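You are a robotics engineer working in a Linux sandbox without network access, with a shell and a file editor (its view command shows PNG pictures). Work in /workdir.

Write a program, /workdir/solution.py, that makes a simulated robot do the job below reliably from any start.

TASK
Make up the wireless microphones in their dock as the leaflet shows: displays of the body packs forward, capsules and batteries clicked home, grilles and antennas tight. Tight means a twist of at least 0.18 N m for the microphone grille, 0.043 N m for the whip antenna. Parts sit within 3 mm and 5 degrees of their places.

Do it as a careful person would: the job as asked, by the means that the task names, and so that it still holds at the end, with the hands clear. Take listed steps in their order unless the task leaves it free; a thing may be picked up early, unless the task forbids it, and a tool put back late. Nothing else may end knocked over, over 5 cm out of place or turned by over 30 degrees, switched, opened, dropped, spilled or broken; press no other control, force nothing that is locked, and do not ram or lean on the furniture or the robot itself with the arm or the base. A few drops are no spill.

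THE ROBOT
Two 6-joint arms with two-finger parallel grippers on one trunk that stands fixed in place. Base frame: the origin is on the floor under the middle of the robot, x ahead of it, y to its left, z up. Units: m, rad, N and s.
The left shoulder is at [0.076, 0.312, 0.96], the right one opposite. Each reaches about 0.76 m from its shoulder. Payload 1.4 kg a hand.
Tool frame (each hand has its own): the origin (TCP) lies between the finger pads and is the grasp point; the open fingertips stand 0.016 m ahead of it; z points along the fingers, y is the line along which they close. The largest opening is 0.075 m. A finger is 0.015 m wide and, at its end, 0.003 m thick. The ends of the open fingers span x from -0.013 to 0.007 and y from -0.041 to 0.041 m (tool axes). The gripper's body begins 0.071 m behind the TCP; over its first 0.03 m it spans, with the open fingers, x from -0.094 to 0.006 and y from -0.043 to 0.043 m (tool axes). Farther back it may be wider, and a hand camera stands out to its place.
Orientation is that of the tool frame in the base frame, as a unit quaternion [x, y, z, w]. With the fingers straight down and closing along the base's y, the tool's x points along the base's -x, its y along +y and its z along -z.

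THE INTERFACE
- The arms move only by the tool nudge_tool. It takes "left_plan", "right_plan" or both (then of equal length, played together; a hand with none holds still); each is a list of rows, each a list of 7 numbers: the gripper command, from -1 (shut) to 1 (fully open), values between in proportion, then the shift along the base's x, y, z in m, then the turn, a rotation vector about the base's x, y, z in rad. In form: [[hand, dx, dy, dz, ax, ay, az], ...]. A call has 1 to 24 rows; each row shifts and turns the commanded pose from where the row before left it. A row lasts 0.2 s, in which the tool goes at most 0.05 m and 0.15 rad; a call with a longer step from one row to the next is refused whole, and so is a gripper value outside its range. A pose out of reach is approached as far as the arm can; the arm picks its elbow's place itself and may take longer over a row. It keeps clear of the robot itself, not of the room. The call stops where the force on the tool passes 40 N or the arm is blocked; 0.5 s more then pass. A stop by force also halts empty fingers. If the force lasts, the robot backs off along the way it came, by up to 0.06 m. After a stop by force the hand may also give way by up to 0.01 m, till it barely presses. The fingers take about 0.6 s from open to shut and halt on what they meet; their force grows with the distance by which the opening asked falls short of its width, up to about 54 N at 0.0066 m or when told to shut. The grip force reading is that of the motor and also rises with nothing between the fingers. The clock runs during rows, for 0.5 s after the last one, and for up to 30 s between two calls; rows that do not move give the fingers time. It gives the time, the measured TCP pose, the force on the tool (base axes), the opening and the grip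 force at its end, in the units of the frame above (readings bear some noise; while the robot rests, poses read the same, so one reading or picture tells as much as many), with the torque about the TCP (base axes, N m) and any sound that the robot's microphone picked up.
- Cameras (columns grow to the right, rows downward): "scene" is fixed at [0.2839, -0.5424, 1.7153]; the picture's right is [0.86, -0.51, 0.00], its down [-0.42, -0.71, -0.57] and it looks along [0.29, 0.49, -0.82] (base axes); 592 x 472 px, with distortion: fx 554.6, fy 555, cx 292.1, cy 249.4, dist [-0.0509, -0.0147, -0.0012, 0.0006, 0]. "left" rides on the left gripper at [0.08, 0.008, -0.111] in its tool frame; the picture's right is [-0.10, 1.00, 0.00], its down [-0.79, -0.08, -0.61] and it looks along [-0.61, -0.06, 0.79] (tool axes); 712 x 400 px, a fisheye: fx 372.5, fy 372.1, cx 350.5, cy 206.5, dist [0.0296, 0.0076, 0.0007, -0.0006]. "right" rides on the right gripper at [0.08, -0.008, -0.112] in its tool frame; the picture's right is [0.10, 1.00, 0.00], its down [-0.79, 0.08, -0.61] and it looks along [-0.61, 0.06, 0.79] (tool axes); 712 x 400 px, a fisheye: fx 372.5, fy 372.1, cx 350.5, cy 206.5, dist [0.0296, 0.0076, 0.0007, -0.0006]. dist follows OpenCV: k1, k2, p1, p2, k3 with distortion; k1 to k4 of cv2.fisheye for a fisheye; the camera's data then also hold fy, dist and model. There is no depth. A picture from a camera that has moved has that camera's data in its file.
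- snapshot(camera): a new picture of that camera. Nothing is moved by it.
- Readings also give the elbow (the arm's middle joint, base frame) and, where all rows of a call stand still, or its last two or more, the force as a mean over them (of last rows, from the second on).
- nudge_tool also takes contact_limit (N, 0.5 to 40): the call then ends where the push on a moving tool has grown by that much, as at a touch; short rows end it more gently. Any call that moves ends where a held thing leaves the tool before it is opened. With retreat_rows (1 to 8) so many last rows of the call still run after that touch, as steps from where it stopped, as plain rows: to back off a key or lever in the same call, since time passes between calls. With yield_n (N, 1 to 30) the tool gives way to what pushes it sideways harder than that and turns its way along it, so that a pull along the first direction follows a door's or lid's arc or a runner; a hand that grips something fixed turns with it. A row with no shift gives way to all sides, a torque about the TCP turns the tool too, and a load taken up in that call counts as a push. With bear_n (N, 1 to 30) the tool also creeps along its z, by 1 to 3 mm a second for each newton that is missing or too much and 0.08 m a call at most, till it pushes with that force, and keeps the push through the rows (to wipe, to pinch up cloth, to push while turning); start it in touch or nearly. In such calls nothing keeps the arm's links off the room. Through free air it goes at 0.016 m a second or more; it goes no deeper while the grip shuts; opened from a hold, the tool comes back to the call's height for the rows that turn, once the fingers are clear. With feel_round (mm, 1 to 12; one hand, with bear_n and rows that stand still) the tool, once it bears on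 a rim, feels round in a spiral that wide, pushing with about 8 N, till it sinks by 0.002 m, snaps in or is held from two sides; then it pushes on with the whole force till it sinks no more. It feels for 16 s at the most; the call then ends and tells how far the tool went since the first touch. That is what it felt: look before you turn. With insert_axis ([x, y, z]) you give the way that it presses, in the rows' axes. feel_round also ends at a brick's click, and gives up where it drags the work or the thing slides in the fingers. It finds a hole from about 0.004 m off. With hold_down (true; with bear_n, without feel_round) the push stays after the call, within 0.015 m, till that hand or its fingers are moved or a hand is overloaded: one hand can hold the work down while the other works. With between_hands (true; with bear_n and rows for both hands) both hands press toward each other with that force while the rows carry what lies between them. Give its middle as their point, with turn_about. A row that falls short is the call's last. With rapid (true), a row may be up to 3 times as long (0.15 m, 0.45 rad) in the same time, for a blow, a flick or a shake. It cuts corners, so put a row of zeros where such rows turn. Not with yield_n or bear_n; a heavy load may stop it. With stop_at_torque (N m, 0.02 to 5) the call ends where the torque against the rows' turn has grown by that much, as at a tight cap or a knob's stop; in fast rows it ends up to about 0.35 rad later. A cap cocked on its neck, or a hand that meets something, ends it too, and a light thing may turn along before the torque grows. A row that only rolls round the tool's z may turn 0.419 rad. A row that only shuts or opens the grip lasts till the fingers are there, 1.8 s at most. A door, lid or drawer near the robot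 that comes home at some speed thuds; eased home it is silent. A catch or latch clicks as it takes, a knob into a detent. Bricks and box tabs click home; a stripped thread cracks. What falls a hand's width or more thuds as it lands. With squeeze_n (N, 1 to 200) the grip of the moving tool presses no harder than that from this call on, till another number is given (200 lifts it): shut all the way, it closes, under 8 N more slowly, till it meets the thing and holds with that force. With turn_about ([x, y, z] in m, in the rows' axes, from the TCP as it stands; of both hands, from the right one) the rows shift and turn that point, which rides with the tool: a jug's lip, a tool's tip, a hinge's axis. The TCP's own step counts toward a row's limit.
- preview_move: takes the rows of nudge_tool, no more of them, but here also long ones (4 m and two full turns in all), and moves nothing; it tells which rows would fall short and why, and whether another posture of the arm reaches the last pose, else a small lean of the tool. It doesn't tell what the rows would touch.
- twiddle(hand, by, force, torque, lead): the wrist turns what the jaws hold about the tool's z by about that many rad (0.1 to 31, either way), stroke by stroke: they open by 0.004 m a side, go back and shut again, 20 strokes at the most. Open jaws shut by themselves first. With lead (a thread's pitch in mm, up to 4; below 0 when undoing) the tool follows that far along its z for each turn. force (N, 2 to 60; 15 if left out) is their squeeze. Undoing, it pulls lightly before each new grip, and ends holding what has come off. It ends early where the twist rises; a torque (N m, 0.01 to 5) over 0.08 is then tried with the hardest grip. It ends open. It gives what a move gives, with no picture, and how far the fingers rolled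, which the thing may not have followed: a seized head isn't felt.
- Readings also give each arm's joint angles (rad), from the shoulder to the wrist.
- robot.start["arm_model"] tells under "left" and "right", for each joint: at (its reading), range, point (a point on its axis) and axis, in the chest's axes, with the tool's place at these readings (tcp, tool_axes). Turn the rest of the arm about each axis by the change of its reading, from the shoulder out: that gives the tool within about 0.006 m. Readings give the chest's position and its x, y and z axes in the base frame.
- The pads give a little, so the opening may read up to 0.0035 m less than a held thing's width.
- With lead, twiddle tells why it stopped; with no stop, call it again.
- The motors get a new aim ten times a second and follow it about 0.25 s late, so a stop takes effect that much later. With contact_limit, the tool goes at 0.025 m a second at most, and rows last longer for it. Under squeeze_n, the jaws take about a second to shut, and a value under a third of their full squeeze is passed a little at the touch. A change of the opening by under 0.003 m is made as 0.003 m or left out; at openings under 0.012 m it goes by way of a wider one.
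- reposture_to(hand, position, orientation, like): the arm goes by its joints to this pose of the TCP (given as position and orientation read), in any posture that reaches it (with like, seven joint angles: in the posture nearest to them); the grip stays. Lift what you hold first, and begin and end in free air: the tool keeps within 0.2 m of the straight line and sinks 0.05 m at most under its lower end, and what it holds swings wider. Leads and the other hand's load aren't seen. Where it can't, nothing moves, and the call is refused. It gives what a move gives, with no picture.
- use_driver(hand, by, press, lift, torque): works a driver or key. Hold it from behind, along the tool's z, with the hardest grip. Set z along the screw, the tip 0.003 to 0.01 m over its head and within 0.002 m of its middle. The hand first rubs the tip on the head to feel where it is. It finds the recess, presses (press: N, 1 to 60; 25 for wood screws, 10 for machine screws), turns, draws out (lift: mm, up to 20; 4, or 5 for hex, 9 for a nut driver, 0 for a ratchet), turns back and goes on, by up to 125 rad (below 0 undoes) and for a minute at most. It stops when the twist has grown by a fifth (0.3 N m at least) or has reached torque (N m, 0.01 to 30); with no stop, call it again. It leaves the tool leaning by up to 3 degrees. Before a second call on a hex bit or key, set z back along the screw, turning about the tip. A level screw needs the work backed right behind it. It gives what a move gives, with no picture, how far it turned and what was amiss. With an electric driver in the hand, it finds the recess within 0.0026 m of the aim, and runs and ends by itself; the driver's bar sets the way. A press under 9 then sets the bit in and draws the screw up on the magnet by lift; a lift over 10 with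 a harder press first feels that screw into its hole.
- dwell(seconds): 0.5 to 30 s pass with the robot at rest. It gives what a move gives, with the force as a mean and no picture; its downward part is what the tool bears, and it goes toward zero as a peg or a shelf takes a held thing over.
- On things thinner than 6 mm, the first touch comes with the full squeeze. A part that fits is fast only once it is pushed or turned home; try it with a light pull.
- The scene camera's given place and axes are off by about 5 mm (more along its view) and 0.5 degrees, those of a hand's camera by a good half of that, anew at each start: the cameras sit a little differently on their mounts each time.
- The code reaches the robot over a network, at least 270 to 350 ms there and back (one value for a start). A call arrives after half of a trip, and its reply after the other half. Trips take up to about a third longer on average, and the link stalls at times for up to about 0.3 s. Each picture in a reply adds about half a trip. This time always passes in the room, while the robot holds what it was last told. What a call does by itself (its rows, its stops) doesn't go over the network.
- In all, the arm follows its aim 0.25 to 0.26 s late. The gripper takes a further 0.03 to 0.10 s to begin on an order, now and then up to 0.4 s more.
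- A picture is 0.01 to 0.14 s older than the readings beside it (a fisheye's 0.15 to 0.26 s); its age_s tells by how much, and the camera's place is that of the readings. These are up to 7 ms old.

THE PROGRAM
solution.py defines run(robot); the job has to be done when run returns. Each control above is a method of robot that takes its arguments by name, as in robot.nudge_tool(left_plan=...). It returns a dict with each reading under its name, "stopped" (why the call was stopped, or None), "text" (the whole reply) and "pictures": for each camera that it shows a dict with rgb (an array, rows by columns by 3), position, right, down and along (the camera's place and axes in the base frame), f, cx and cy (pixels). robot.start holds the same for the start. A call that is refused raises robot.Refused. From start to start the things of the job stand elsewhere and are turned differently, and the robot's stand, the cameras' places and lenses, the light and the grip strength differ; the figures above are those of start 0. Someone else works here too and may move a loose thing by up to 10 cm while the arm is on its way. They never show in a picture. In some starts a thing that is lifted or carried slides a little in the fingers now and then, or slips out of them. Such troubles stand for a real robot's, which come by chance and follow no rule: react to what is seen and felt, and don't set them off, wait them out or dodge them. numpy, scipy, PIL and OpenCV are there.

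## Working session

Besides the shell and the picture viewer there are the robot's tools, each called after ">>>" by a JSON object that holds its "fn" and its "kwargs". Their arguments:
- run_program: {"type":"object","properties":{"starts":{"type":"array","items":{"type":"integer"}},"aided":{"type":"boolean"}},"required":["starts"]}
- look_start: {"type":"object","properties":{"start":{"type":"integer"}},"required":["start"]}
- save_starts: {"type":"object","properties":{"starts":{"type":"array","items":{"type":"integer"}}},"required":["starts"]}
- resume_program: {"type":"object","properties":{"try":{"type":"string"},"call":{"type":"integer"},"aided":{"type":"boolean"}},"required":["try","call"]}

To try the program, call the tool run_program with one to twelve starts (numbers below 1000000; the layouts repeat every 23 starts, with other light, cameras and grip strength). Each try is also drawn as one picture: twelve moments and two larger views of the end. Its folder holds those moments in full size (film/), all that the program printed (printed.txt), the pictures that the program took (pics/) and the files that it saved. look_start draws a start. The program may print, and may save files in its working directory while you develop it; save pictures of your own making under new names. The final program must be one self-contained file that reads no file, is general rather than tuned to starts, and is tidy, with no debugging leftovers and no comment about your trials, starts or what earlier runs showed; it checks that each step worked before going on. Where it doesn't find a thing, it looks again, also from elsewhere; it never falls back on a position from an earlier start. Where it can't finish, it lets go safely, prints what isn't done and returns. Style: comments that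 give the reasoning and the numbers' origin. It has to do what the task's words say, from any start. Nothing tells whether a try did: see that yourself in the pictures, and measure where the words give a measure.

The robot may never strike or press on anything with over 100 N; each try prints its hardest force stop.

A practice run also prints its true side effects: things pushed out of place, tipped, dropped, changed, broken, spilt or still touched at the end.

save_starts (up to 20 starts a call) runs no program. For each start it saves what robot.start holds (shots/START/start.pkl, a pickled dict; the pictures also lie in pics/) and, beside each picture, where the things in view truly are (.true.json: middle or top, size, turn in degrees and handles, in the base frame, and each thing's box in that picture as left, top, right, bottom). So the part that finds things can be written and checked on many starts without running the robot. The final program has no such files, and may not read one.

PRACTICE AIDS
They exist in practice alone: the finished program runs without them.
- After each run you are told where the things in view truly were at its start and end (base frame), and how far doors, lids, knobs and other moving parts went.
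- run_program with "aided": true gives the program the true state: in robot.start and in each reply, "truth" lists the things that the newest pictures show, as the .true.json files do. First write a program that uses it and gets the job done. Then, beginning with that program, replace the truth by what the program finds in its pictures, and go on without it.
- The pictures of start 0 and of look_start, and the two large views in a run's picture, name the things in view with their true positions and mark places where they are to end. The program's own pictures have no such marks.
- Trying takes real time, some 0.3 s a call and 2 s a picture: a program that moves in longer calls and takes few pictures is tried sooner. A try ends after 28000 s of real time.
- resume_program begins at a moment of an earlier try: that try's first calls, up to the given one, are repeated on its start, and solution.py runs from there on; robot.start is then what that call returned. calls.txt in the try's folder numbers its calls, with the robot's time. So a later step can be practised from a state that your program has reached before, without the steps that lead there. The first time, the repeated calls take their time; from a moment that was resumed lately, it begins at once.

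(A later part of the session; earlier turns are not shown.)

```bash
cd /workdir
cat > src/b_shapes.py <<'E'


# ----------------------------------------------------------------------------
# Shapes: convex solids, given in mm, that serve both to predict what a camera
# sees and to keep the hands clear of things
# ----------------------------------------------------------------------------
class Solid:
    """A convex solid. `trust` weighs its edges in a fit; a `flat` one is only a print on another."""

    def __init__(self, corners, colour, rounding=(0, 0), trust=1.0, flat=False):
        corners = np.asarray(corners, float) * MM
        hull = ConvexHull(corners)
        face, planes = np.full(len(hull.equations), -1), []
        for i, plane in enumerate(hull.equations):
            if face[i] < 0:
                face[(hull.equations[:, :3] @ plane[:3] > 1 - 1e-7) & (face < 0)] = len(planes)
                planes.append(plane)
        planes = np.array(planes)
        self.normals, self.offsets = planes[:, :3], -planes[:, 3]
        edges = np.array([(*np.delete(hull.simplices[i], k), face[i], face[j])
                          for i in range(len(face)) for k, j in enumerate(hull.neighbors[i])
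                          if face[i] < face[j]])
        self.ends, self.faces = corners[edges[:, :2]], edges[:, 2:]
        self.sharp = np.prod(self.normals[self.faces], 1).sum(1) < 0.5
        self.triangles = corners[hull.simplices]
        self.centre = (corners.max(0) + corners.min(0)) / 2
        self.half = corners.max(0) - self.centre
        self.radius = np.linalg.norm(corners - self.centre, axis=1).max()
        self.rounding = np.array(rounding) * MM
        self.colour, self.trust, self.flat = np.array(colour, float), trust, flat

    def hits(self, origin, rays):
        """Which rays meet the solid, how far off, and on which face."""
        to_centre = self.centre - origin
        along = rays @ to_centre
        near = np.nonzero((to_centre @ to_centre - along ** 2 < self.radius ** 2) & (along > -self.radius))[0]
        slope = rays[near] @ self.normals.T
        slope[np.abs(slope) < 1e-12] = 1e-12
        reach = (self.offsets - self.normals @ origin) / slope
        entry = np.where(slope < 0, reach, -np.inf)
        face = entry.argmax(1)
        first = entry[np.arange(len(near)), face]
        met = (first > 0) & (first < np.where(slope > 0, reach, np.inf).min(1))
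        return near[met], first[met], face[met]

    def outline(self, eye):
        a, b = (self.normals @ eye > self.offsets)[self.faces].T
        return self.ends[(a != b) | (a & b & self.sharp & (not self.flat))]

    def distance(self, points):
        """Signed distance to the solid's bounding box, rounded in plan and all over."""
        in_plan, all_over = self.rounding
        d = np.abs(points - self.centre) - self.half + all_over
        x, y = d[..., 0] + in_plan, d[..., 1] + in_plan
        r = np.hypot(np.maximum(x, 0), np.maximum(y, 0)) + np.minimum(np.maximum(x, y), 0) - in_plan
        z = d[..., 2]
        return np.hypot(np.maximum(r, 0), np.maximum(z, 0)) + np.minimum(np.maximum(r, z), 0) - all_over


def loop(half_x, half_y, corner, z, at=(0, 0), steps=6):
    a = (np.arange(4 * steps) + 0.5) * np.pi / (2 * steps)
    r = corner / np.sqrt(np.cos(np.pi / (4 * steps)))  # the polygon straddles the true arc
    return np.c_[at[0] + np.sign(np.cos(a)) * (half_x - corner) + r * np.cos(a),
                 at[1] + np.sign(np.sin(a)) * (half_y - corner) + r * np.sin(a), np.full(4 * steps, z)]


def lathe(profile, colour, at=(0, 0), **options):
    options.setdefault('rounding', (max(r for r, _ in profile), 0))
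    return Solid(np.vstack([loop(r, r, r, z, at) for r, z in profile]), colour, **options)


def tube(radius, z0, z1, colour, **options):
    return lathe([(radius, z0), (radius, z1)], colour, **options)


def ball(radius, centre_z, from_z, colour):
    rise = np.linspace(np.arcsin((from_z - centre_z) / radius), np.pi / 2 - 0.1, 11)
    profile = list(zip(radius * np.cos(rise), centre_z + radius * np.sin(rise)))
    return lathe(profile, colour, rounding=(0.3 * radius * 1, 0.7 * radius))


def block(half_x, half_y, corner, z0, z1, colour, at=(0, 0), bevel=0.0, **options):
    levels = [(bevel, z0), (0, z0 + bevel), (0, z1 - bevel), (bevel, z1)] if bevel else [(0, z0), (0, z1)]
    corners = [loop(half_x - b, half_y - b, corner - b, z, at, 3) for b, z in levels]
    return Solid(np.vstack(corners), colour, (corner, 0), **options)


def brick(xs, ys, zs, colour, **options):
    return Solid([(x, y, z) for x in xs for y in ys for z in zs], colour, **options)


def spot(radius, z, colour, **options):
    return tube(radius, z - 0.05, z + 0.05, colour, flat=True, **options)


def patch(xs, ys, z, colour, **options):
    return brick(xs, ys, (z - 0.05, z + 0.05), colour, flat=True, **options)


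def skin(solids, spacing):
    """Points spread over the solids; `spacing` gives their distance at each place."""
    rng = np.random.default_rng(0)
    triangles = np.vstack([s.triangles for s in solids if not s.flat])
    area = np.linalg.norm(np.cross(triangles[:, 1] - triangles[:, 0], triangles[:, 2] - triangles[:, 0]), axis=1)
    picked = triangles[rng.choice(len(area), 3000, p=area / area.sum())]
    edges = np.vstack([s.ends[s.sharp] for s in solids if not s.flat])
    along = np.linspace(0.1, 0.9, 9)[:, None, None]
    pool = np.vstack([triangles.reshape(-1, 3), (edges[:, 0] * along + edges[:, 1] * (1 - along)).reshape(-1, 3),
                      np.einsum('nk,nkd->nd', rng.dirichlet(np.ones(3), len(picked)), picked)])
    points = []
    while len(pool):
        points.append(pool[0])
        pool = pool[np.linalg.norm(pool - pool[0], axis=1) > spacing(pool[0])]
    return np.array(points)


class Shape:
    def __init__(self, name, solids):
        self.name, self.solids = name, solids
        low = np.min([s.centre - s.half for s in solids], 0)
        high = np.max([s.centre + s.half for s in solids], 0)
        self.centre, self.size = (low + high) / 2, high - low
        self.radius = max(np.linalg.norm(s.centre - self.centre) + s.radius for s in solids)
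        self.skin = skin(solids, lambda p: max(6 * MM, self.radius / 8))

    def distance(self, points):
        return np.min([s.distance(points) for s in self.solids if not s.flat], 0)


# Sizes and colours are measured from close pictures of the parts. Each part's frame has its origin in
# the middle of its foot and z up its length, as it stands when assembled.
TABLE_Z = 0.742
TABLE_COLOUR = np.array([105.0, 155.0, 120.0])
GOLD, HOLE = (175, 135, 35), (30, 30, 32)
SOCKETS, POCKETS, DOCK_TOP = ((-122, 8), (-46, 8)), ((30, 8), (112, 8)), 46

# The label strip lies along the dock's -y side; its coloured squares tell the channels apart.
DOCK = Shape('dock', [block(162, 50, 12, 0, DOCK_TOP, (165, 170, 182), bevel=2),
                      patch((-152, 152), (-45, -21), DOCK_TOP, (58, 58, 64))]
             + [spot(17, DOCK_TOP, HOLE, at=at, trust=0.5) for at in SOCKETS]
             + [patch((x - 33.5, x + 33.5), (-6, 23), DOCK_TOP, HOLE, trust=0.5) for x, _ in POCKETS]
             + [patch((x + 8.5, x + 21.5), (-40.5, -25.5), DOCK_TOP + 0.1, colour)
                for x, colour in ((-122, (215, 65, 60)), (-46, (65, 115, 220)), (112, (210, 195, 165)))])
HOLDER = Shape('holder', [block(84, 28, 4, 0, 16, (225, 223, 220), bevel=1)]
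               + [patch((x - 8, x + 8), (-19, 19), 16, (130, 130, 125), trust=0.5) for x in (18, 62)])
HANDLE = Shape('handle', [lathe([(15, 0), (17, 137)], (55, 55, 62)), tube(13, 137, 155, (150, 155, 160)),
                          tube(4, 155, 163, GOLD)])
RED_RING = Shape('red ring', [tube(17.5, 0, 12, (200, 45, 35)), spot(13.5, 12, (90, 70, 55), trust=0.5)])
BLUE_RING = Shape('blue ring', [tube(17.5, 0, 12, (45, 100, 210)), spot(13.5, 12, (45, 80, 110), trust=0.5)])
CAPSULE = Shape('capsule', [tube(10, 0, 7, (45, 45, 48)), tube(10, 7, 26, GOLD)])
GRILLE = Shape('grille', [ball(23, 33, 15, (50, 50, 56)), tube(16, 0, 16, (85, 115, 95), trust=0.3)])
ANTENNA = Shape('antenna', [lathe([(6.4, 0), (6.4, 30), (2.1, 39)], (15, 15, 15)), tube(2, 39, 84, (15, 15, 15))])
BATTERY = Shape('battery', [block(18, 7, 2, 0, 49, (225, 222, 218)), block(18, 7, 2, 49, 63, (240, 85, 45))])


def body_pack(name, colour):
    """The display is on the -y face and the belt clip on the +y face."""
    return Shape(name, [block(32, 12, 3, 0, 82, colour, bevel=1), tube(3, 82, 89, GOLD, at=(22, 0)),
                        patch((-27, 10), (-7, 7), 82, (20, 18, 15)),
                        brick((-22, 22), (-12.1, -12), (57, 73), (125, 150, 115), flat=True),
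                        brick((-11, 11), (12, 16), (6, 70), (105, 115, 110), trust=0.5)])


BLACK_PACK, BEIGE_PACK = body_pack('black pack', (42, 42, 42)), body_pack('beige pack', (205, 170, 120))

# The gripper, in the tool frame. A finger's y counts from its pad.
HAND_COLOUR = (38, 38, 38)


def finger(sign):
    def section(z, back, inner, outer):
        return [(x, sign * y, z) for x in (6.5, back) for y in (inner, outer)]
    tip, kink = section(16.5, -3.5, 0, 2.5), section(-8, -22.5, 1, 8)
    root = section(-49, -54, 4.4, 25) + section(-60, -62, 4.8, 25)
    return Shape('finger', [Solid(tip + kink, HAND_COLOUR), Solid(kink + root, HAND_COLOUR, trust=0),
                            brick((-94, 5 if sign > 0 else -45), (-sign * 5, sign * 25), (-72, -60), HAND_COLOUR, trust=0)])


FINGERS = [finger(-1), finger(1)]
PALM = Shape('palm', [brick((-94, 6), (-45, 45), (-101, -72), HAND_COLOUR, trust=0)])
FINGER_SKINS = [skin(f.solids, lambda p: 4 * MM + 0.14 * np.linalg.norm(p)) for f in FINGERS]
PALM_SKIN = skin(PALM.solids, lambda p: 18 * MM)
E
cat > src/c_vision.py <<'E'


# ----------------------------------------------------------------------------
# Cameras
# ----------------------------------------------------------------------------
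def camera_pose(picture):
    u, _, vt = np.linalg.svd(np.column_stack([picture['right'], picture['down'], picture['along']]))
    return pose(u @ vt, picture['position'])


class View:
    """A picture with its lens and the pose from which it was taken."""

    def __init__(self, picture, T):
        self.T, self.rgb = T, picture['rgb']
        self.focal = np.array([picture['f'], picture['fy']])
        self.middle = np.array([picture['cx'], picture['cy']])
        self.dist, self.fisheye = np.asarray(picture['dist'], float), picture['model'] == 'fisheye'
        self.size = np.array(self.rgb.shape[1::-1])
        self.smooth = cv2.GaussianBlur(self.rgb.astype(np.float32), (0, 0), 0.7)

    @property
    def eye(self):
        return self.T[:3, 3]

    def stretch(self, angle):
        k, a2 = self.dist, np.minimum(angle ** 2, 2.5)
        return 1 + a2 * (k[0] + a2 * (k[1] + a2 * (k[2] + a2 * k[3])))

    def project(self, points):
        c = (np.asarray(points, float) - self.eye) @ self.T[:3, :3]
        if self.fisheye:
            r = np.hypot(c[..., 0], c[..., 1]) + 1e-12
            angle = np.arctan2(r, c[..., 2])
            return c[..., :2] * (angle * self.stretch(angle) / r)[..., None] * self.focal + self.middle
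        k1, k2, p1, p2, k3 = self.dist
        a, b = np.moveaxis(c[..., :2] / np.maximum(c[..., 2:], 1e-3), -1, 0)
        r2 = np.minimum(a * a + b * b, 1.0)
        k = 1 + r2 * (k1 + r2 * (k2 + r2 * k3))
        return np.stack([a * k + 2 * p1 * a * b + p2 * (r2 + 2 * a * a),
                         b * k + p1 * (r2 + 2 * b * b) + 2 * p2 * a * b], -1) * self.focal + self.middle

    def rays(self, pixels):
        xy = (np.asarray(pixels, float).reshape(-1, 2) - self.middle) / self.focal
        if self.fisheye:
            bent = angle = np.linalg.norm(xy, axis=1) + 1e-12
            for _ in range(5):
                angle = bent / self.stretch(angle)
            c = np.c_[xy * (np.sin(angle) / bent)[:, None], np.cos(angle)]
        else:
            xy = cv2.undistortPoints(xy[:, None], np.eye(3), self.dist)[:, 0]
            c = unit(np.c_[xy, np.ones(len(xy))])
        return c @ self.T[:3, :3].T

    def on_level(self, pixels, z):
        rays = self.rays(pixels)
        return self.eye + rays * ((z - self.eye[2]) / np.minimum(rays[:, 2], -1e-3))[:, None]

    def shows(self, pixels, border=4):
        return ((pixels > border) & (pixels < self.size - 1 - border)).all(-1)

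    def colours(self, pixels):
        """Colours at a 2-d array of pixel positions."""
        return cv2.remap(self.smooth, pixels.astype(np.float32), None, cv2.INTER_LINEAR,
                         borderMode=cv2.BORDER_REPLICATE)


def render(view, bodies, pixels):
    """Depth, colour and owner at these pixels for a list of (shape, pose). An unknown colour is nan."""
    rays, eye = view.rays(pixels), view.eye
    depth, owner = np.full(len(rays), np.inf), np.full(len(rays), -1)
    on_table = rays[:, 2] * 1.0 < TABLE_Z - eye[2]
    colour = np.where(on_table[:, None], TABLE_COLOUR, np.nan)
    for index, (shape, T) in enumerate(bodies):
        R = T[:3, :3]
        to_centre = R @ shape.centre + T[:3, 3] - eye
        along = rays @ to_centre
        near = np.nonzero((to_centre @ to_centre - along ** 2 < shape.radius ** 2) & (along > -shape.radius))[0]
        if not len(near):
            continue
        local_eye, local_rays = (eye - T[:3, 3]) @ R, rays[near] @ R
        for solid in shape.solids:
            met, reach, face = solid.hits(local_eye, local_rays)
            front = reach < depth[near[met]]
            met = near[met[front]]
            depth[met], owner[met] = reach[front], index
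            # The light comes from above, so upright faces are darker than level ones.
            colour[met] = solid.colour * (0.72 + 0.28 * solid.normals[face[front]] @ R[2])[:, None]
    return depth, colour, owner


class Edges:
    """Points on the visible edges of some of the bodies, with the change of colour expected across each."""

    def __init__(self, view, bodies, wanted, spacing):
        ends, owner, trust = [np.zeros((0, 2, 3))], [], []
        for index in wanted:
            shape, T = bodies[index]
            eye = (view.eye - T[:3, 3]) @ T[:3, :3]
            for solid in shape.solids:
                if solid.trust:
                    ends.append(place(T, solid.outline(eye)))
                    owner += [index] * len(ends[-1])
                    trust += [solid.trust] * len(ends[-1])
        ends, owner, trust = np.vstack(ends), np.array(owner, int), np.array(trust)
        length = np.linalg.norm(np.diff(view.project(ends), axis=1)[:, 0], axis=1) / spacing
        count = np.clip(np.floor(length + np.arange(len(length)) * 0.618 % 1), 0, 80).astype(int)
        edge = np.repeat(np.arange(len(count)), count)
        part = (np.arange(len(edge)) - np.repeat(np.cumsum(count) - count, count) + 0.5) / count[edge]
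        points = ends[edge, 0] + (ends[edge, 1] - ends[edge, 0]) * part[:, None]
        inside = view.shows(view.project(points))
        points, edge = points[inside], edge[inside]
        pixels, owner = view.project(points), owner[edge]
        along = unit(view.project(points + 1e-4 * unit(ends[edge, 1] - ends[edge, 0])) - pixels)
        normals = np.c_[-along[:, 1], along[:, 0]]
        beside = pixels + np.array([1.2, -1.2, 3, -3])[:, None, None] * normals
        depth, colour, seen = (a.reshape(4, len(points), *a.shape[1:]) for a in render(view, bodies, beside))
        own = np.linalg.norm(points - view.eye, axis=1)
        hidden = ((depth < own - 2 * MM) & (seen != owner)).any(0) | (depth[:2].max(0) < own - 3 * MM)
        change = colour[0] - colour[1]
        unknown = np.isnan(change[:, 0])
        change = np.nan_to_num(change)
        contrast = np.linalg.norm(change, axis=1)
        keep = ~hidden & ((contrast > 22) | unknown) & (seen[:2] == owner).any(0)
        self.weight = (trust[edge] * np.where(unknown, 0.4, np.minimum(contrast / 70, 1)))[keep]
        self.owner, self.normals, self.change = owner[keep], normals[keep], unit(change)[keep]
        self.local = points[keep]
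        for index in np.unique(self.owner):
            self.local[self.owner == index] = place(inverse(bodies[index][1]), self.local[self.owner == index])

    def points(self, bodies):
        T = np.array([T for _, T in bodies])[self.owner]
        return np.einsum('nij,nj->ni', T[:, :3, :3], self.local) + T[:, :3, 3]

    def rates(self, view, points):
        """Pixels that each edge moves across itself for a twist (shift at the origin, turn) of its body."""
        step = view.project(points + 1e-5 * np.eye(3)[:, None]) - view.project(points)
        slope = np.einsum('knd,nd->nk', step, self.normals) / 1e-5
        return np.c_[slope, np.cross(points, slope)]

    def search(self, view, pixels, reach):
        """The three best steps of the expected colour across each edge: offsets in pixels, and strengths up to 1."""
        at = np.arange(-np.ceil(reach.max()) - 1.5, np.ceil(reach.max()) + 1.6, 0.5)
        profile = view.colours(pixels[:, None] + at[:, None] * self.normals[:, None])
        slope = profile[:, 2:] - profile[:, :-2]
        size = np.linalg.norm(slope, axis=2)
        agreeing = np.maximum(np.einsum('nsk,nk->ns', slope, self.change), 0) ** 2 / (size + 1e-6)
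        score = np.where(self.change.any(1)[:, None], agreeing, size)
        a, b, c = score[:, :-2], score[:, 1:-1], score[:, 2:]
        peak = (b > a) & (b >= c) & (b > 4) & (np.abs(at[2:-2]) <= reach[:, None])
        offset = at[2:-2] + peak * 0.25 * (a - c) / np.minimum(a - 2 * b + c, -1e-6)
        best = np.argsort(-b * peak, axis=1)[:, :3]
        return np.take_along_axis(offset, best, 1), np.minimum(np.take_along_axis(b * peak, best, 1) / 25, 1)


# ----------------------------------------------------------------------------
# The estimate: one Kalman filter over a tree of frames. Its states are the
# errors of both arms and cameras and the pose of each thing in its parent, so
# a picture of a part in the hand and of its seat sharpens their difference.
# ----------------------------------------------------------------------------
def adjoint(R, origin):
    """Twist (shift at the base's origin, turn) for a shift and turn in axes R about a point."""
    A = np.zeros((6, 6))
    A[:3, :3] = A[3:, 3:] = R
    A[:3, 3:] = np.cross(origin, R.T).T
    return A


class Estimate:
    def __init__(self):
        self.x, self.cov = np.zeros(0), np.zeros((0, 0))

    def add(self, spread, mean=0.0):
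        slot = slice(len(self.x), len(self.x) + len(spread))
        self.x, self.cov = np.pad(self.x, (0, len(spread))), np.pad(self.cov, (0, len(spread)))
        self.reset(slot, spread, mean)
        return slot

    def reset(self, slot, spread, mean=0.0):
        self.cov[slot], self.cov[:, slot], self.x[slot] = 0, 0, mean
        self.loosen(slot, spread)

    def loosen(self, slot, spread):
        self.cov[slot, slot] += np.diag(np.square(spread))

    def fade(self, slot, keep, spread):
        """Let a passing error die away and a new one of that spread take its place."""
        self.x[slot] *= keep
        self.cov[slot] *= keep
        self.cov[:, slot] *= keep
        self.loosen(slot, np.asarray(spread) * np.sqrt(1 - keep ** 2))


def spread_of(shift_mm, turn_deg):
    return np.r_[np.broadcast_to(shift_mm, 3) * MM, np.broadcast_to(turn_deg, 3) * DEG]


class Frame:
    """A pose in a parent frame (None: the room). Its error is counted in the parent's axes."""

    def __init__(self, estimate, parent, local, spread, shape=None):
        self.estimate, self.shape = estimate, shape
        self.slot = estimate.add(spread)
        self.put(parent, local, spread)

    def put(self, parent, local, spread):
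        self.parent, self.origin = parent, local
        self.estimate.reset(self.slot, spread)

    def hang_on(self, parent, spread):
        """Change the parent and stay in place."""
        self.put(parent, inverse(parent.T) @ self.T if parent else self.T, spread)

    def loosen(self, spread):
        self.estimate.loosen(self.slot, spread)

    @property
    def local(self):
        return moved(self.origin, self.estimate.x[self.slot])

    @property
    def T(self):
        return self.parent.T @ self.local if self.parent else self.local

    def rates(self):
        """The frame's twist for each state of the estimate."""
        above = self.parent.T if self.parent else np.eye(4)
        A = self.parent.rates() if self.parent else np.zeros((6, len(self.estimate.x)))
        A[:, self.slot] = adjoint(above[:3, :3], (above @ self.local)[:3, 3])
        return A


def fit_edges(view, camera, frames, screens, slack):
    """Move the estimate till the frames' edges lie on the picture's.

    `screens` are further (shape, pose) that only hide things. `slack` is the spread of what a single
    picture may get wrong about a body, since shading and shapes are never modelled exactly. Gives the
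    new covariance and, for each frame, the length of edge in view and the share of it that was found.
    """
    estimate, count = camera.estimate, len(frames)
    start, cov, own = estimate.x.copy(), estimate.cov, np.zeros((count, 6))

    def posed():
        view.T = camera.T
        return [(f.shape, moved(f.T, own[i])) for i, f in enumerate(frames)] + screens

    bodies = posed()
    seeing = camera.rates()
    A = np.vstack([f.rates() - seeing for f in frames])
    about = np.array([adjoint(np.eye(3), T[:3, 3]) for _, T in bodies[:count]])
    prior = A @ cov @ A.T
    blocks = [slice(6 * i, 6 * i + 6) for i in range(count)]
    for i, b in enumerate(blocks):
        middle = adjoint(np.eye(3), place(bodies[i][1], frames[i].shape.centre))
        prior[b, b] += middle @ np.diag(slack ** 2) @ middle.T
    twist, reach, edges, travel = np.zeros(6 * count), None, None, np.inf
    for final in (False,) * 6 + (True,):
        if travel > 1.5:
            edges, travel = Edges(view, bodies, range(count), 3.0), 0.0
        if not len(edges.owner):
            estimate.x = start
            return cov, np.zeros(count), np.zeros(count)
        points = edges.points(bodies)
        J, pixels = edges.rates(view, points), view.project(points)
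        mine = [edges.owner == i for i in range(count)]
        if reach is None:
            doubt = [np.sqrt(np.max(np.sum(J[m] @ prior[b, b] * J[m], 1), initial=0)) for m, b in zip(mine, blocks)]
            reach = np.clip(3 * np.array(doubt), 3.0, 36.0)
        offset, strength = edges.search(view, pixels, reach[edges.owner])
        offset += np.sum(J * twist.reshape(-1, 6)[edges.owner], 1)[:, None]
        before = twist
        # Each edge is drawn softly to its candidates; the softness shrinks as the pose settles.
        for softness in np.geomspace(0.6, 0.2, 6):
            scale = np.maximum(softness * reach, 0.6)[edges.owner, None]
            miss = offset - np.sum(J * twist.reshape(-1, 6)[edges.owner], 1)[:, None]
            share = strength * np.exp(-0.5 * (miss / scale) ** 2)
            share *= edges.weight[:, None] / (share.sum(1, keepdims=True) + 0.1) / (2 * scale) ** 2
            H, pull = np.zeros_like(prior), np.zeros(len(twist))
            for m, b in zip(mine, blocks):
                H[b, b], pull[b] = J[m].T @ (J[m] * share[m].sum(1)[:, None]), J[m].T @ (share * offset)[m].sum(1)
            gain = np.linalg.inv(np.eye(len(twist)) + H @ prior)
            twist = prior @ gain @ pull
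        estimate.x = start + cov @ A.T @ gain @ pull
        own = np.linalg.solve(about, (twist - A @ (estimate.x - start)).reshape(-1, 6, 1))[..., 0]
        bodies = posed()
        step = np.abs(np.sum(J * (twist - before).reshape(-1, 6)[edges.owner], 1)).max()
        travel += step
        if final or (reach.max() <= 3.0 and step < 0.5):
            break
        reach = np.maximum(reach * 0.55, 3.0)
    found = ((np.abs(miss) < 1.2) & (strength > 0.2)).any(1)
    length = np.array([edges.weight[m].sum() for m in mine])
    agreed = np.array([edges.weight[m & found].sum() for m in mine]) / np.maximum(length, 1e-9)
    lever = A @ cov
    cov = cov - lever.T @ gain @ H @ lever
    return (cov + cov.T) / 2, length, agreed
E
```

```text
(no output)
```

```bash
cd /workdir && python3 - <<'E'
from PIL import Image
ims=[Image.open(f'shots/{s}/pics/000_scene.png').convert('RGB') for s in (15,20,4)]
W=Image.new('RGB',(592*3,472))
for i,im in enumerate(ims): W.paste(im,(592*i,0))
W.save('view/a.png')
E
grep -h -o "stopped[^,]*\|keep[^.]*" runs/00[5-9]*/printed.txt | sort | uniq -c | sort -rn | head; grep -h "short" runs/00[4-9]*/printed.txt | cut -c1-330 | head -8
```

```text
      6 stopped'
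```

View /workdir/view/a.png

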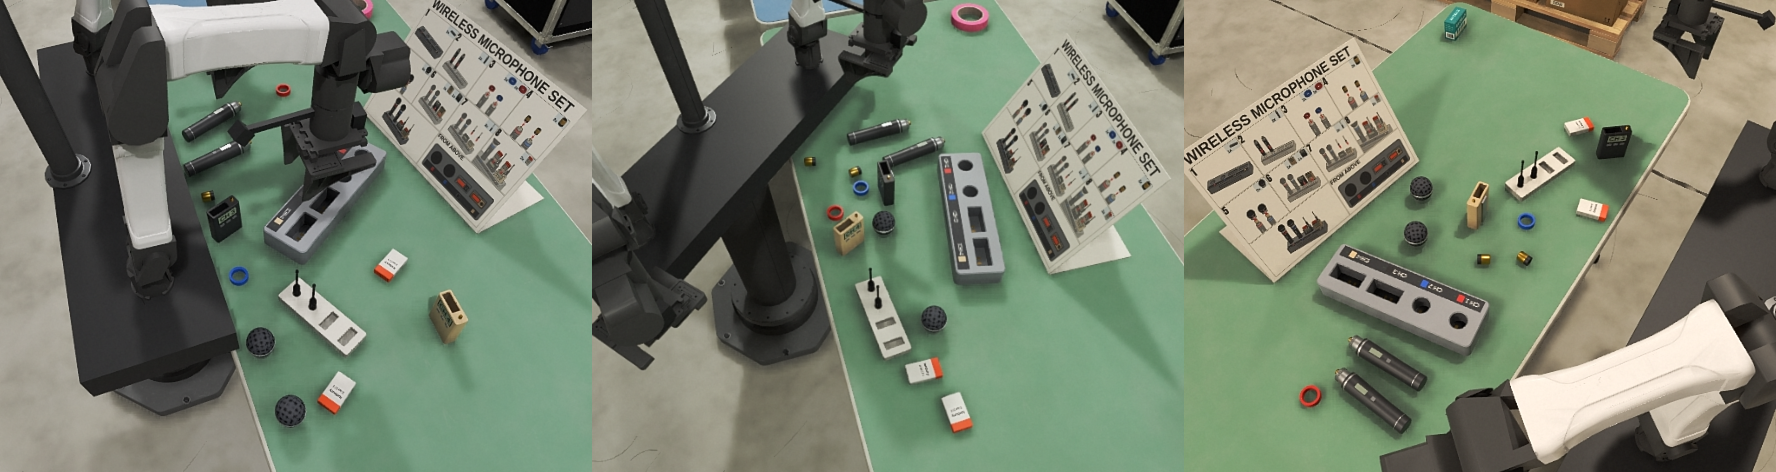

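```bash
cd /workdir && cat > dev/t2.py <<'E'
import sys,pickle,json; sys.path[:0]=['dev']
from geo import *
np.set_printoptions(precision=3,suppress=True)
P={s:pickle.load(open(f'shots/{s}/start.pkl','rb'))['pictures']['scene'] for s in (15,20,4)}
for z in (0.88,0.893,0.905):
    print(z,on_plane(P[15],[(80,383),(236,345),(38,48),(65,172)],z).tolist().__repr__()[:0],on_plane(P[15],[(80,383),(236,345),(38,48),(65,172)],z)[:,:2].round(3).tolist(),on_plane(P[20],[(752-592,30),(870-592,45),(694-592,120),(650-592,258)],z)[:,:2].round(3).tolist())
print('table edge 15',on_plane(P[15],[(275,470),(240,360)],0.742)); print('table edge 20',on_plane(P[20],[(883-592,470),(790-592,165)],0.742))
print('leaflet 20 foot',on_plane(P[20],[(985-592,132),(1053-592,271),(1128-592,256)],0.742)); print('leaflet 4 foot',on_plane(P[4],[(1275-1184,281),(1446-1184,165),(1220-1184,238)],0.742))
for s in (20,4):
  for c in ('scene','left','right'):
    for t in json.load(open(f'shots/{s}/pics/000_{c}.true.json'))['things']:
        if 'leaf' in t['name'] or 'dock' in t['name']: print(s,c,t)
E
python3 dev/t2.py; grep -h "left to\|right to" runs/00[4-9]*/printed.txt | grep -v None | cut -c1-300 | head -8; grep -l leaflet shots/*/pics/*.true.json | wc -l; python3 - <<'E'
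import pickle
L=pickle.load(open('/workdir/runs/007_start17/log.pkl','rb'))
for e in L:
    for t in e.get('s',{}).get('truth',[]):
        if 'leaf' in t['name']: print(t); raise SystemExit
E
```

```text
0.88  [[-0.074, -0.446], [0.153, -0.465], [-0.075, 0.397], [-0.051, -0.025]] [[-0.12, 0.303], [0.176, 0.391], [-0.03, -0.023], [0.136, -0.336]]
0.893  [[-0.07, -0.453], [0.153, -0.471], [-0.072, 0.375], [-0.048, -0.039]] [[-0.105, 0.288], [0.186, 0.375], [-0.017, -0.032], [0.147, -0.34]]
0.905  [[-0.067, -0.458], [0.152, -0.476], [-0.068, 0.355], [-0.045, -0.052]] [[-0.092, 0.275], [0.194, 0.36], [-0.005, -0.04], [0.156, -0.343]]
table edge 15 [[ 0.156 -0.624  0.742]
 [ 0.157 -0.433  0.742]]
table edge 20 [[ 0.664 -0.423  0.742]
 [ 0.14   0.064  0.742]]
leaflet 20 foot [[0.504 0.392 0.742]
 [0.786 0.086 0.742]
 [0.915 0.199 0.742]]
leaflet 4 foot [[ 0.81   0.391  0.742]
 [ 0.7   -0.056  0.742]
 [ 0.987  0.382  0.742]]
20 scene {'name': 'charging dock', 'centre': [0.581, 0.122, 0.765], 'size': [0.324, 0.1, 0.046], 'yaw': -58.0, 'tilt': 0, 'foot_top_z': [0.742, 0.788], 'box': [345, 153, 413, 285]}
20 left {'name': 'charging dock', 'centre': [0.581, 0.122, 0.765], 'size': [0.324, 0.1, 0.046], 'yaw': -58.0, 'tilt': 0, 'foot_top_z': [0.742, 0.788], 'box': [264, 172, 448, 325]}
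20 right {'name': 'charging dock', 'centre': [0.581, 0.122, 0.765], 'size': [0.324, 0.1, 0.046], 'yaw': -58.0, 'tilt': 0, 'foot_top_z': [0.742, 0.788], 'box': [579, 236, 752, 345]}
4 scene {'name': 'charging dock', 'centre': [0.561, 0.292, 0.765], 'size': [0.324, 0.1, 0.046], 'yaw': 9.0, 'tilt': 0, 'foot_top_z': [0.742, 0.788], 'box': [132, 244, 306, 356]}
4 left {'name': 'charging dock', 'centre': [0.561, 0.292, 0.765], 'size': [0.324, 0.1, 0.046], 'yaw': 9.0, 'tilt': 0, 'foot_top_z': [0.742, 0.788], 'box': [111, 211, 273, 360]}
4 right {'name': 'charging dock', 'centre': [0.561, 0.292, 0.765], 'size': [0.324, 0.1, 0.046], 'yaw': 9.0, 'tilt': 0, 'foot_top_z': [0.742, 0.788], 'box': [640, 189, 758, 339]}
0
{'name': 'leaflet', 'centre': [0.895, 0.056, 0.875], 'size': [0.42, 0.193, 0.265], 'yaw': -79.0, 'tilt': 0, 'foot_top_z': [0.742, 1.007]}
```

```bash
cd /workdir && cat > src/d_arm.py <<'E'


# ----------------------------------------------------------------------------
# An arm: where it truly is, and how to bring it to a true pose
# ----------------------------------------------------------------------------
WIDEST = 0.075
# Friction leaves each joint short of its command by this much (rad), against its last motion; the
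# shoulder's share grows with the load on it. Measured by moving each joint to and fro.
FRICTION_LAG = np.array([3.5, 6.0, 5.0, 5.5, 4.0, 4.5]) * MM
SHOULDER_LAG_PER_M = 0.018
STIFFNESS = np.array([80.0, 80.0, 80.0, 12.0, 12.0, 12.0])  # N m / rad
HAND_MASS_AT = np.array([-0.04, 0.0, -0.11])
PLAY = spread_of(0.5, 0.1)  # what the arm's error model leaves unexplained


class Stopped(Exception):
    """A move ended early."""


def levers(side, q):
    """The torque on each joint per newton of the hand's weight."""
    shoulder, elbow, pitch, wrist, tool = arm_frames(side, q)
    mass = tool[..., :3, :3] @ HAND_MASS_AT + tool[..., :3, 3]
    joints = ((shoulder, 1, 1), (elbow, 1, 1), (pitch, 1, 1), (wrist, 0, -1), (wrist, 2, 1))
    torques = [sign * np.sum(f[..., :3, axis] * np.cross(UP, mass - f[..., :3, 3]), -1) for f, axis, sign in joints]
    return np.stack([0 * torques[0]] + torques, -1)


class Arm:
    """Also a frame of the estimate: the tool as it truly lies.

    The readings come from the motors. Against pictures, the true tool follows from them to about half a
    millimetre with a shifted and tilted base, an offset and some backlash in each joint, and a sag
    that grows with the torque on it. The means and spreads below are those found so; the filter
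    learns the rest from each picture.
    """

    def __init__(self, robot, side, estimate):
        self.robot, self.side, self.estimate = robot, side, estimate
        self.base = Frame(estimate, None, shift(BASE[side]) @ rot_y(-0.015), spread_of((10, 6, 5), (0.3, 0.4, 0.4)))
        self.offset = estimate.add(np.array([10, 10, 10, 45, 40, 35]) * MM)
        self.backlash = estimate.add(np.full(6, 0.6 * MM), np.array([-2.1, -0.4, 0, 0, -1.0, -0.8]) * MM)
        self.sag = estimate.add(np.array([0, 8, 15, 25, 30, 5]) * MM, np.array([0, 23, 0, 60, 105, 0]) * MM)
        self.tip = estimate.add(spread_of(1.0, 0.2))
        self.play = estimate.add(PLAY)
        self.lean, self.bias = np.zeros(6), np.zeros(6)
        self.grip, self.load, self.q = 1.0, None, None
        self.take(robot.start)
        self.home, self.aim, self.goal = self.q, self.read, self.q
        self.mount = inverse(self.read) @ camera_pose(robot.start['pictures'][side])
        self.camera = Frame(estimate, self, self.mount, spread_of(2.5, 0.35))

    def take(self, reply):
        """Note the readings of a reply."""
        side = self.side
        angles, mirror = reply[side + '_joint angles'], 1 if side == 'left' else -1
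        self.angles = np.array([-mirror * angles[0], angles[1], angles[3], angles[4],
                                mirror * (angles[5] - np.pi / 2), -mirror * angles[6]])
        self.width = reply[side + '_width']
        self.force = np.array(reply[side + '_contact_force'])
        self.torque = np.array(reply[side + '_wrist_torque'])
        self.set_read(pose(Rotation.from_quat(reply[side + '_orientation']).as_matrix(), reply[side + '_position']))

    def set_read(self, read):
        """Joint angles from both kinds of reading: the pose alone fixes a stretched elbow poorly."""
        J = jacobian(self.side, self.angles)
        weight = np.array([1 / 0.1] * 3 + [1 / 0.5] * 3) ** 2
        miss = gap(read, tool_at(self.side, self.angles))
        q = self.angles + np.linalg.solve(J.T @ (J * weight[:, None]) + np.eye(6) / 2.0 ** 2, J.T @ (weight * miss))
        if self.q is not None:
            self.estimate.fade(self.play, np.exp(-np.linalg.norm(q - self.q) / 0.4), PLAY)
        self.read, self.q = read, q

    def bend(self, q):
        x = self.estimate.x
        return x[self.offset] + x[self.backlash] * self.lean + x[self.sag] * levers(self.side, q)

    def ends(self):
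        x = self.estimate.x
        return self.base.T @ shift(-BASE[self.side]), small_move(x[self.tip] + x[self.play])

    def tool(self, q):
        """The true tool pose at these joint readings."""
        base, tip = self.ends()
        return base @ tool_at(self.side, q + self.bend(q)) @ tip

    def joints(self, T):
        """The joint readings at which the tool truly has this pose."""
        base, tip = self.ends()
        q = joints_for(self.side, inverse(base) @ T @ inverse(tip))
        stretched = q[..., 2] < ELBOW_BEND
        q = q - self.bend(q)
        q[..., 2] -= stretched
        return q

    @property
    def T(self):
        return self.tool(self.q)

    def rates(self):
        T = self.T
        J = adjoint(np.eye(3), T[:3, 3]) @ jacobian(self.side, self.q)
        A = self.base.rates()
        A[:, self.offset], A[:, self.backlash], A[:, self.sag] = J, J * self.lean, J * levers(self.side, self.q)
        A[:, self.tip] = A[:, self.play] = adjoint(T[:3, :3], T[:3, 3])
        return A

    def friction(self, q):
        return FRICTION_LAG + np.eye(6)[1] * SHOULDER_LAG_PER_M * abs(levers(self.side, q)[1])

    def rows(self, path, speed=1.0, push=None):
        """Rows that lead the joints along a path, each commanded ahead by its friction lag.

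        `push` is (force, point) or one such for each waypoint: the joints are commanded so far beyond
        the path that their springs add up to just that force there, without a sideways share.
        """
        rows, at, turned_at, wrench = [], self.q, self.q.copy(), np.zeros(6)
        threshold = np.array([1.0, 2.0, 3.0, 3.0, 2.0, 3.0]) * MM
        pushes = push if isinstance(push, list) else [push] * len(path)
        for q, push in zip(path, pushes):
            step = gap(tool_at(self.side, q), tool_at(self.side, at))
            count = max(np.linalg.norm(step[:3]) / 0.04, np.linalg.norm(step[3:]) / 0.12, np.abs(q - at).max() / 0.12)
            for k in np.linspace(0, 1, int(count / speed) + 2)[1:]:
                now = at + k * (q - at)
                flip = (np.abs(now - turned_at) > threshold) & (np.sign(now - turned_at) != self.lean)
                self.lean = np.where(flip, np.sign(now - turned_at), self.lean)
                turned_at = np.where((now - turned_at) * self.lean > 0, now, turned_at)
                command = now + self.bias + self.lean * self.friction(now)
                if push is not None:
                    lever = push[1] - self.tool(now)[:3, 3]
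                    wrench = jacobian(self.side, now).T @ np.r_[push[0], np.cross(lever, push[0])]
                    command = command + wrench / STIFFNESS
                target = tool_at(self.side, np.clip(command, JOINT_LOW + 0.004, JOINT_HIGH - 0.004))
                step = gap(target, self.aim)
                parts = int(max(np.linalg.norm(step[:3]) / 0.049, np.linalg.norm(step[3:]) / 0.149)) + 1
                rows += [[self.grip, *(step / parts)]] * parts
                self.aim = target
            at = q
        self.goal = at
        return rows

    def play_rows(self, rows, **options):
        sounds = ''
        for first in range(0, len(rows), 24):
            reply = self.robot.nudge_tool(**{self.side + '_plan': rows[first:first + 24]}, **options)
            self.take(reply)
            sounds += reply['text']
            if reply['stopped']:
                # The robot has dropped the command; it now aims at about where the tool is.
                self.aim, self.goal, self.lean = self.read, self.q, np.zeros(6)
                raise Stopped(reply['stopped'])
        return sounds

    def follow(self, path, speed=1.0, push=None, free=True, rest=0):
        """Go along a path of joint readings. After a move in free air, learn from where it ended."""
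        said = self.play_rows(self.rows(path, speed, push) + [[self.grip] + [0.0] * 6] * rest)
        if free and push is None:
            self.bias = self.bias + 0.6 * (self.goal - self.q)
        return said

    def line(self, T, start=None):
        """Joint readings along a straight line of the tool to a true pose."""
        start = self.tool(self.goal) if start is None else start
        step = gap(T, start)
        count = int(max(np.linalg.norm(step[:3]) / 0.012, np.linalg.norm(step[3:]) / 0.06)) + 1
        return self.joints(np.array([moved(start, step * k / count) for k in range(1, count + 1)]))

    def settle(self, T, across, upright, point=(0, 0, 0), tries=4):
        """Correct till a point of the tool is this near to where the pose T puts it."""
        for _ in range(tries):
            miss = place(T, point) - place(self.T, point)
            if np.hypot(*miss[:2]) < across and abs(miss[2]) < upright and np.abs(gap(T, self.T)[3:]).max() < DEG:
                return True
            self.follow([self.joints(T)])
        return False

    def open_to(self, width):
        self.grip = float(np.clip(2 * width / WIDEST - 1, -1, 1))
        self.play_rows([[self.grip] + [0.0] * 6])

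    def shut(self, squeeze):
        self.grip = -1.0
        self.play_rows([[self.grip] + [0.0] * 6] * 3, squeeze_n=squeeze)

    def bodies(self):
        """The hand as the cameras see it."""
        T = self.T
        return [(PALM, T)] + [(shape, T @ shift(0, sign * self.width / 2, 0)) for shape, sign in zip(FINGERS, (-1, 1))]

    def balls(self, q):
        """Centres and radii of balls that enclose the camera, its strut, the gripper's motor and the links."""
        base, tip = self.ends()
        shoulder, elbow, pitch, wrist, tool = (base @ f for f in arm_frames(self.side, q + self.bend(q)))
        camera = self.mount[:3, 3]
        on_tool = [camera - 0.006 * self.mount[:3, 2]] + [(x, camera[1], -0.112) for x in (0.02, 0.04, 0.06)]
        on_tool += [(-0.044, 0, z) for z in (-0.11, -0.14)]
        centres = [place(tool @ tip, on_tool), place(wrist, [(0, 0, 0)]), place(pitch, [(0, 0, 0), (0, 0, 0.037)]),
                   place(elbow, [(0, 0, z) for z in np.linspace(0, FOREARM, 7)[:-1]]),
                   place(shoulder, [(0, 0, z) for z in np.linspace(0, UPPER_ARM, 5)[:-1]])]
        radii = [0.02] + [0.012] * 3 + [0.036] * 2 + [0.045] * 3 + [0.06] * 10
        return np.concatenate(centres, -2), np.array(radii)
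E
cat > src/e_world.py <<'E'


# ----------------------------------------------------------------------------
# The world: what lies where, as seen, and how much room a posture leaves
# ----------------------------------------------------------------------------
# The robot's shelf, column and mast, measured in the scene pictures.
TRUNK = Shape('trunk', [brick((-80, 160), (-470, 470), (850, 900), HAND_COLOUR), tube(90, 0, 860, HAND_COLOUR),
                        tube(35, 900, 1500, HAND_COLOUR, at=(-20, 0))])
# The leaflet is an A3 card that leans back by 28 degrees on a prop; its face looks along -y.
LEAFLET = Shape('leaflet', [Solid([(x, y + d, z) for x in (-210, 210) for y, z in ((0, 0), (140, 263)) for d in (0, 2)],
                                  (205, 200, 190))])

RESTING = spread_of((1.0, 1.0, 0.2), (0.2, 0.2, 1.5))  # on the table: free only to slide and turn
SLACK = spread_of(0.15, 0.25)


class Thing(Frame):
    def __init__(self, world, shape, T, spread):
        super().__init__(world.estimate, None, T, spread, shape)
        self.name, self.seated = shape.name, False

    @property
    def middle(self):
        return place(self.T, self.shape.centre)


class World:
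    def __init__(self, robot):
        self.robot, self.estimate = robot, Estimate()
        self.arms = [Arm(robot, side, self.estimate) for side in BASE]
        self.things = []
        self.fingers = {arm: [Frame(self.estimate, arm, np.eye(4), spread_of(0.2, 0.1), f) for f in FINGERS]
                        for arm in self.arms}

    def other(self, arm):
        return self.arms[arm is self.arms[0]]

    def all(self, shape):
        return [thing for thing in self.things if thing.shape is shape]

    def snap(self, arm):
        picture = self.robot.snapshot(camera=arm.side)['pictures'][arm.side]
        arm.set_read(camera_pose(picture) @ inverse(arm.mount))  # the same reading with more digits
        return View(picture, arm.camera.T)

    def in_view(self, view, thing):
        corners = thing.shape.centre + thing.shape.size / 2 * np.array([[0, 0, 0], *np.eye(3), *-np.eye(3)])
        return view.shows(view.project(place(thing.T, corners))).any()

    def look(self, arm, view=None):
        """Take a picture and fit the estimate to it. Gives (edge length, share found) for each thing in view.

        Whatever isn't where it should be is left out, and the rest fitted again.
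        """
        view = view or self.snap(arm)
        for frame, sign in zip(self.fingers[arm], (-1, 1)):
            frame.put(arm, shift(0, sign * arm.width / 2, 0), spread_of((0.2, 0.6, 0.2), 0.1))
        frames = [thing for thing in self.things if self.in_view(view, thing)] + self.fingers[arm]
        screens = arm.bodies()[:1] + self.other(arm).bodies()
        start, seen = self.estimate.x.copy(), {}
        while frames:
            cov, length, agreed = fit_edges(view, arm.camera, frames, screens, SLACK)
            seen.update(zip(frames, zip(length, agreed)))
            wrong = [f for f, n, share in zip(frames, length, agreed) if n > 0 and share < 0.45]
            if not wrong:
                self.estimate.cov = cov
                break
            self.estimate.x = start.copy()
            screens += [(f.shape, f.T) for f in wrong]
            frames = [f for f in frames if f not in wrong]
        view.T = arm.camera.T
        self.view, self.seen = view, seen
        return seen

    def table_distance(self, points):
        return points[..., 2] - TABLE_Z

    def room(self, arm, q, opening, load=None, instead=None):
        """The least distance between arm and surroundings at each posture of a stack.

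        `load` is a (shape, pose in the tool) that has to stay clear too; `instead` maps things to the
        poses that they will have by then, or to None.
        """
        T = arm.tool(q)
        opening = np.broadcast_to(opening, len(q))[:, None, None] / 2 * np.array([0, 1, 0])
        hand = np.concatenate([FINGER_SKINS[0] - opening, FINGER_SKINS[1] + opening,
                               PALM_SKIN + 0 * opening] + ([place(load[1], load[0].skin) + 0 * opening] if load else []), 1)
        centres, radii = arm.balls(q)
        # Far from the TCP the skin's points lie wider apart and the pose is less sure.
        thick = np.r_[np.clip(0.06 * np.linalg.norm(hand[0], axis=1) - 0.001, 0, 0.005), radii]
        points = np.concatenate([hand @ T[:, :3, :3].swapaxes(1, 2) + T[:, None, :3, 3], centres], 1)
        far = 0.03
        distance = np.minimum(self.table_distance(points) - thick, far)
        bodies = [(t.shape, (instead or {}).get(t, t.T)) for t in self.things if t is not arm.load]
        bodies += self.other(arm).bodies() + [(TRUNK, np.eye(4))]
        reach = thick + far
        for shape, at in bodies:
            if at is None:
                continue
            middle, half = place(at, shape.centre), np.abs(at[:3, :3]) @ shape.size / 2
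            near = np.abs(points[..., 2] - middle[2]) < half[2] + reach
            if shape is TRUNK:
                near[:, -4:] = False  # the upper arm stands on it
            for axis in (0, 1):
                near &= np.abs(points[..., axis] - middle[axis]) < half[axis] + reach
            if near.any():
                apart = shape.distance(place(inverse(at), points[near])) - thick[np.nonzero(near)[1]]
                distance[near] = np.minimum(distance[near], apart)
        other = self.other(arm)
        theirs, their_radii = other.balls(other.q)
        sparse = np.r_[np.arange(0, hand.shape[1], 8), hand.shape[1] + np.arange(len(radii))]
        apart = np.linalg.norm(points[:, sparse, None] - theirs, axis=-1) - their_radii - thick[sparse, None]
        return np.minimum(distance.min(1), apart.min((1, 2)) - 0.015)

    def route(self, arm, goal, opening):
        """Waypoints in joint space from where the arm is to a goal, clear of everything, or None."""
        load = arm.load and (arm.load.shape, arm.load.local)
        ends = np.array([arm.goal, goal])
        at_ends = self.room(arm, ends, opening, load)

        def clear(a, b):
            path = a + np.linspace(0, 1, int(np.abs(b - a).max() / 0.025) + 2)[:, None] * (b - a)
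            # Near its ends a path can't be asked for more room than they have.
            away = np.abs(path[:, None] - ends).max(2)
            wanted = np.minimum(0.025, (at_ends - 0.002 + 0.08 * away).min(1))
            return all(np.all(self.room(arm, path[k::4], opening, load) >= wanted[k::4]) for k in (2, 0, 1, 3)
                       if len(path) > k)

        if clear(*ends):
            return [goal]
        rng = np.random.default_rng(0)

        def raised(q, lift, scatter):
            """Shoulder back and wrist up: the hand rises and comes nearer."""
            q = q + lift * np.array([0, -1.0, 0.35, 0, 0, 0]) + scatter * rng.normal(size=6)
            return np.clip(q, JOINT_LOW + 0.15, JOINT_HIGH - 0.15)

        for attempt in range(60):
            lift, scatter = (0.12 * (attempt + 1), 0) if attempt < 6 else (rng.uniform(0.05, 0.9), 0.005 * attempt)
            for vias in ([raised(ends.mean(0), lift, scatter)], [raised(q, lift, scatter) for q in ends]):
                stops = [ends[0], *vias, goal]
                if all(clear(a, b) for a, b in zip(stops, stops[1:])):
                    return stops[1:]
        return None
E
```

```text
(no output)
```

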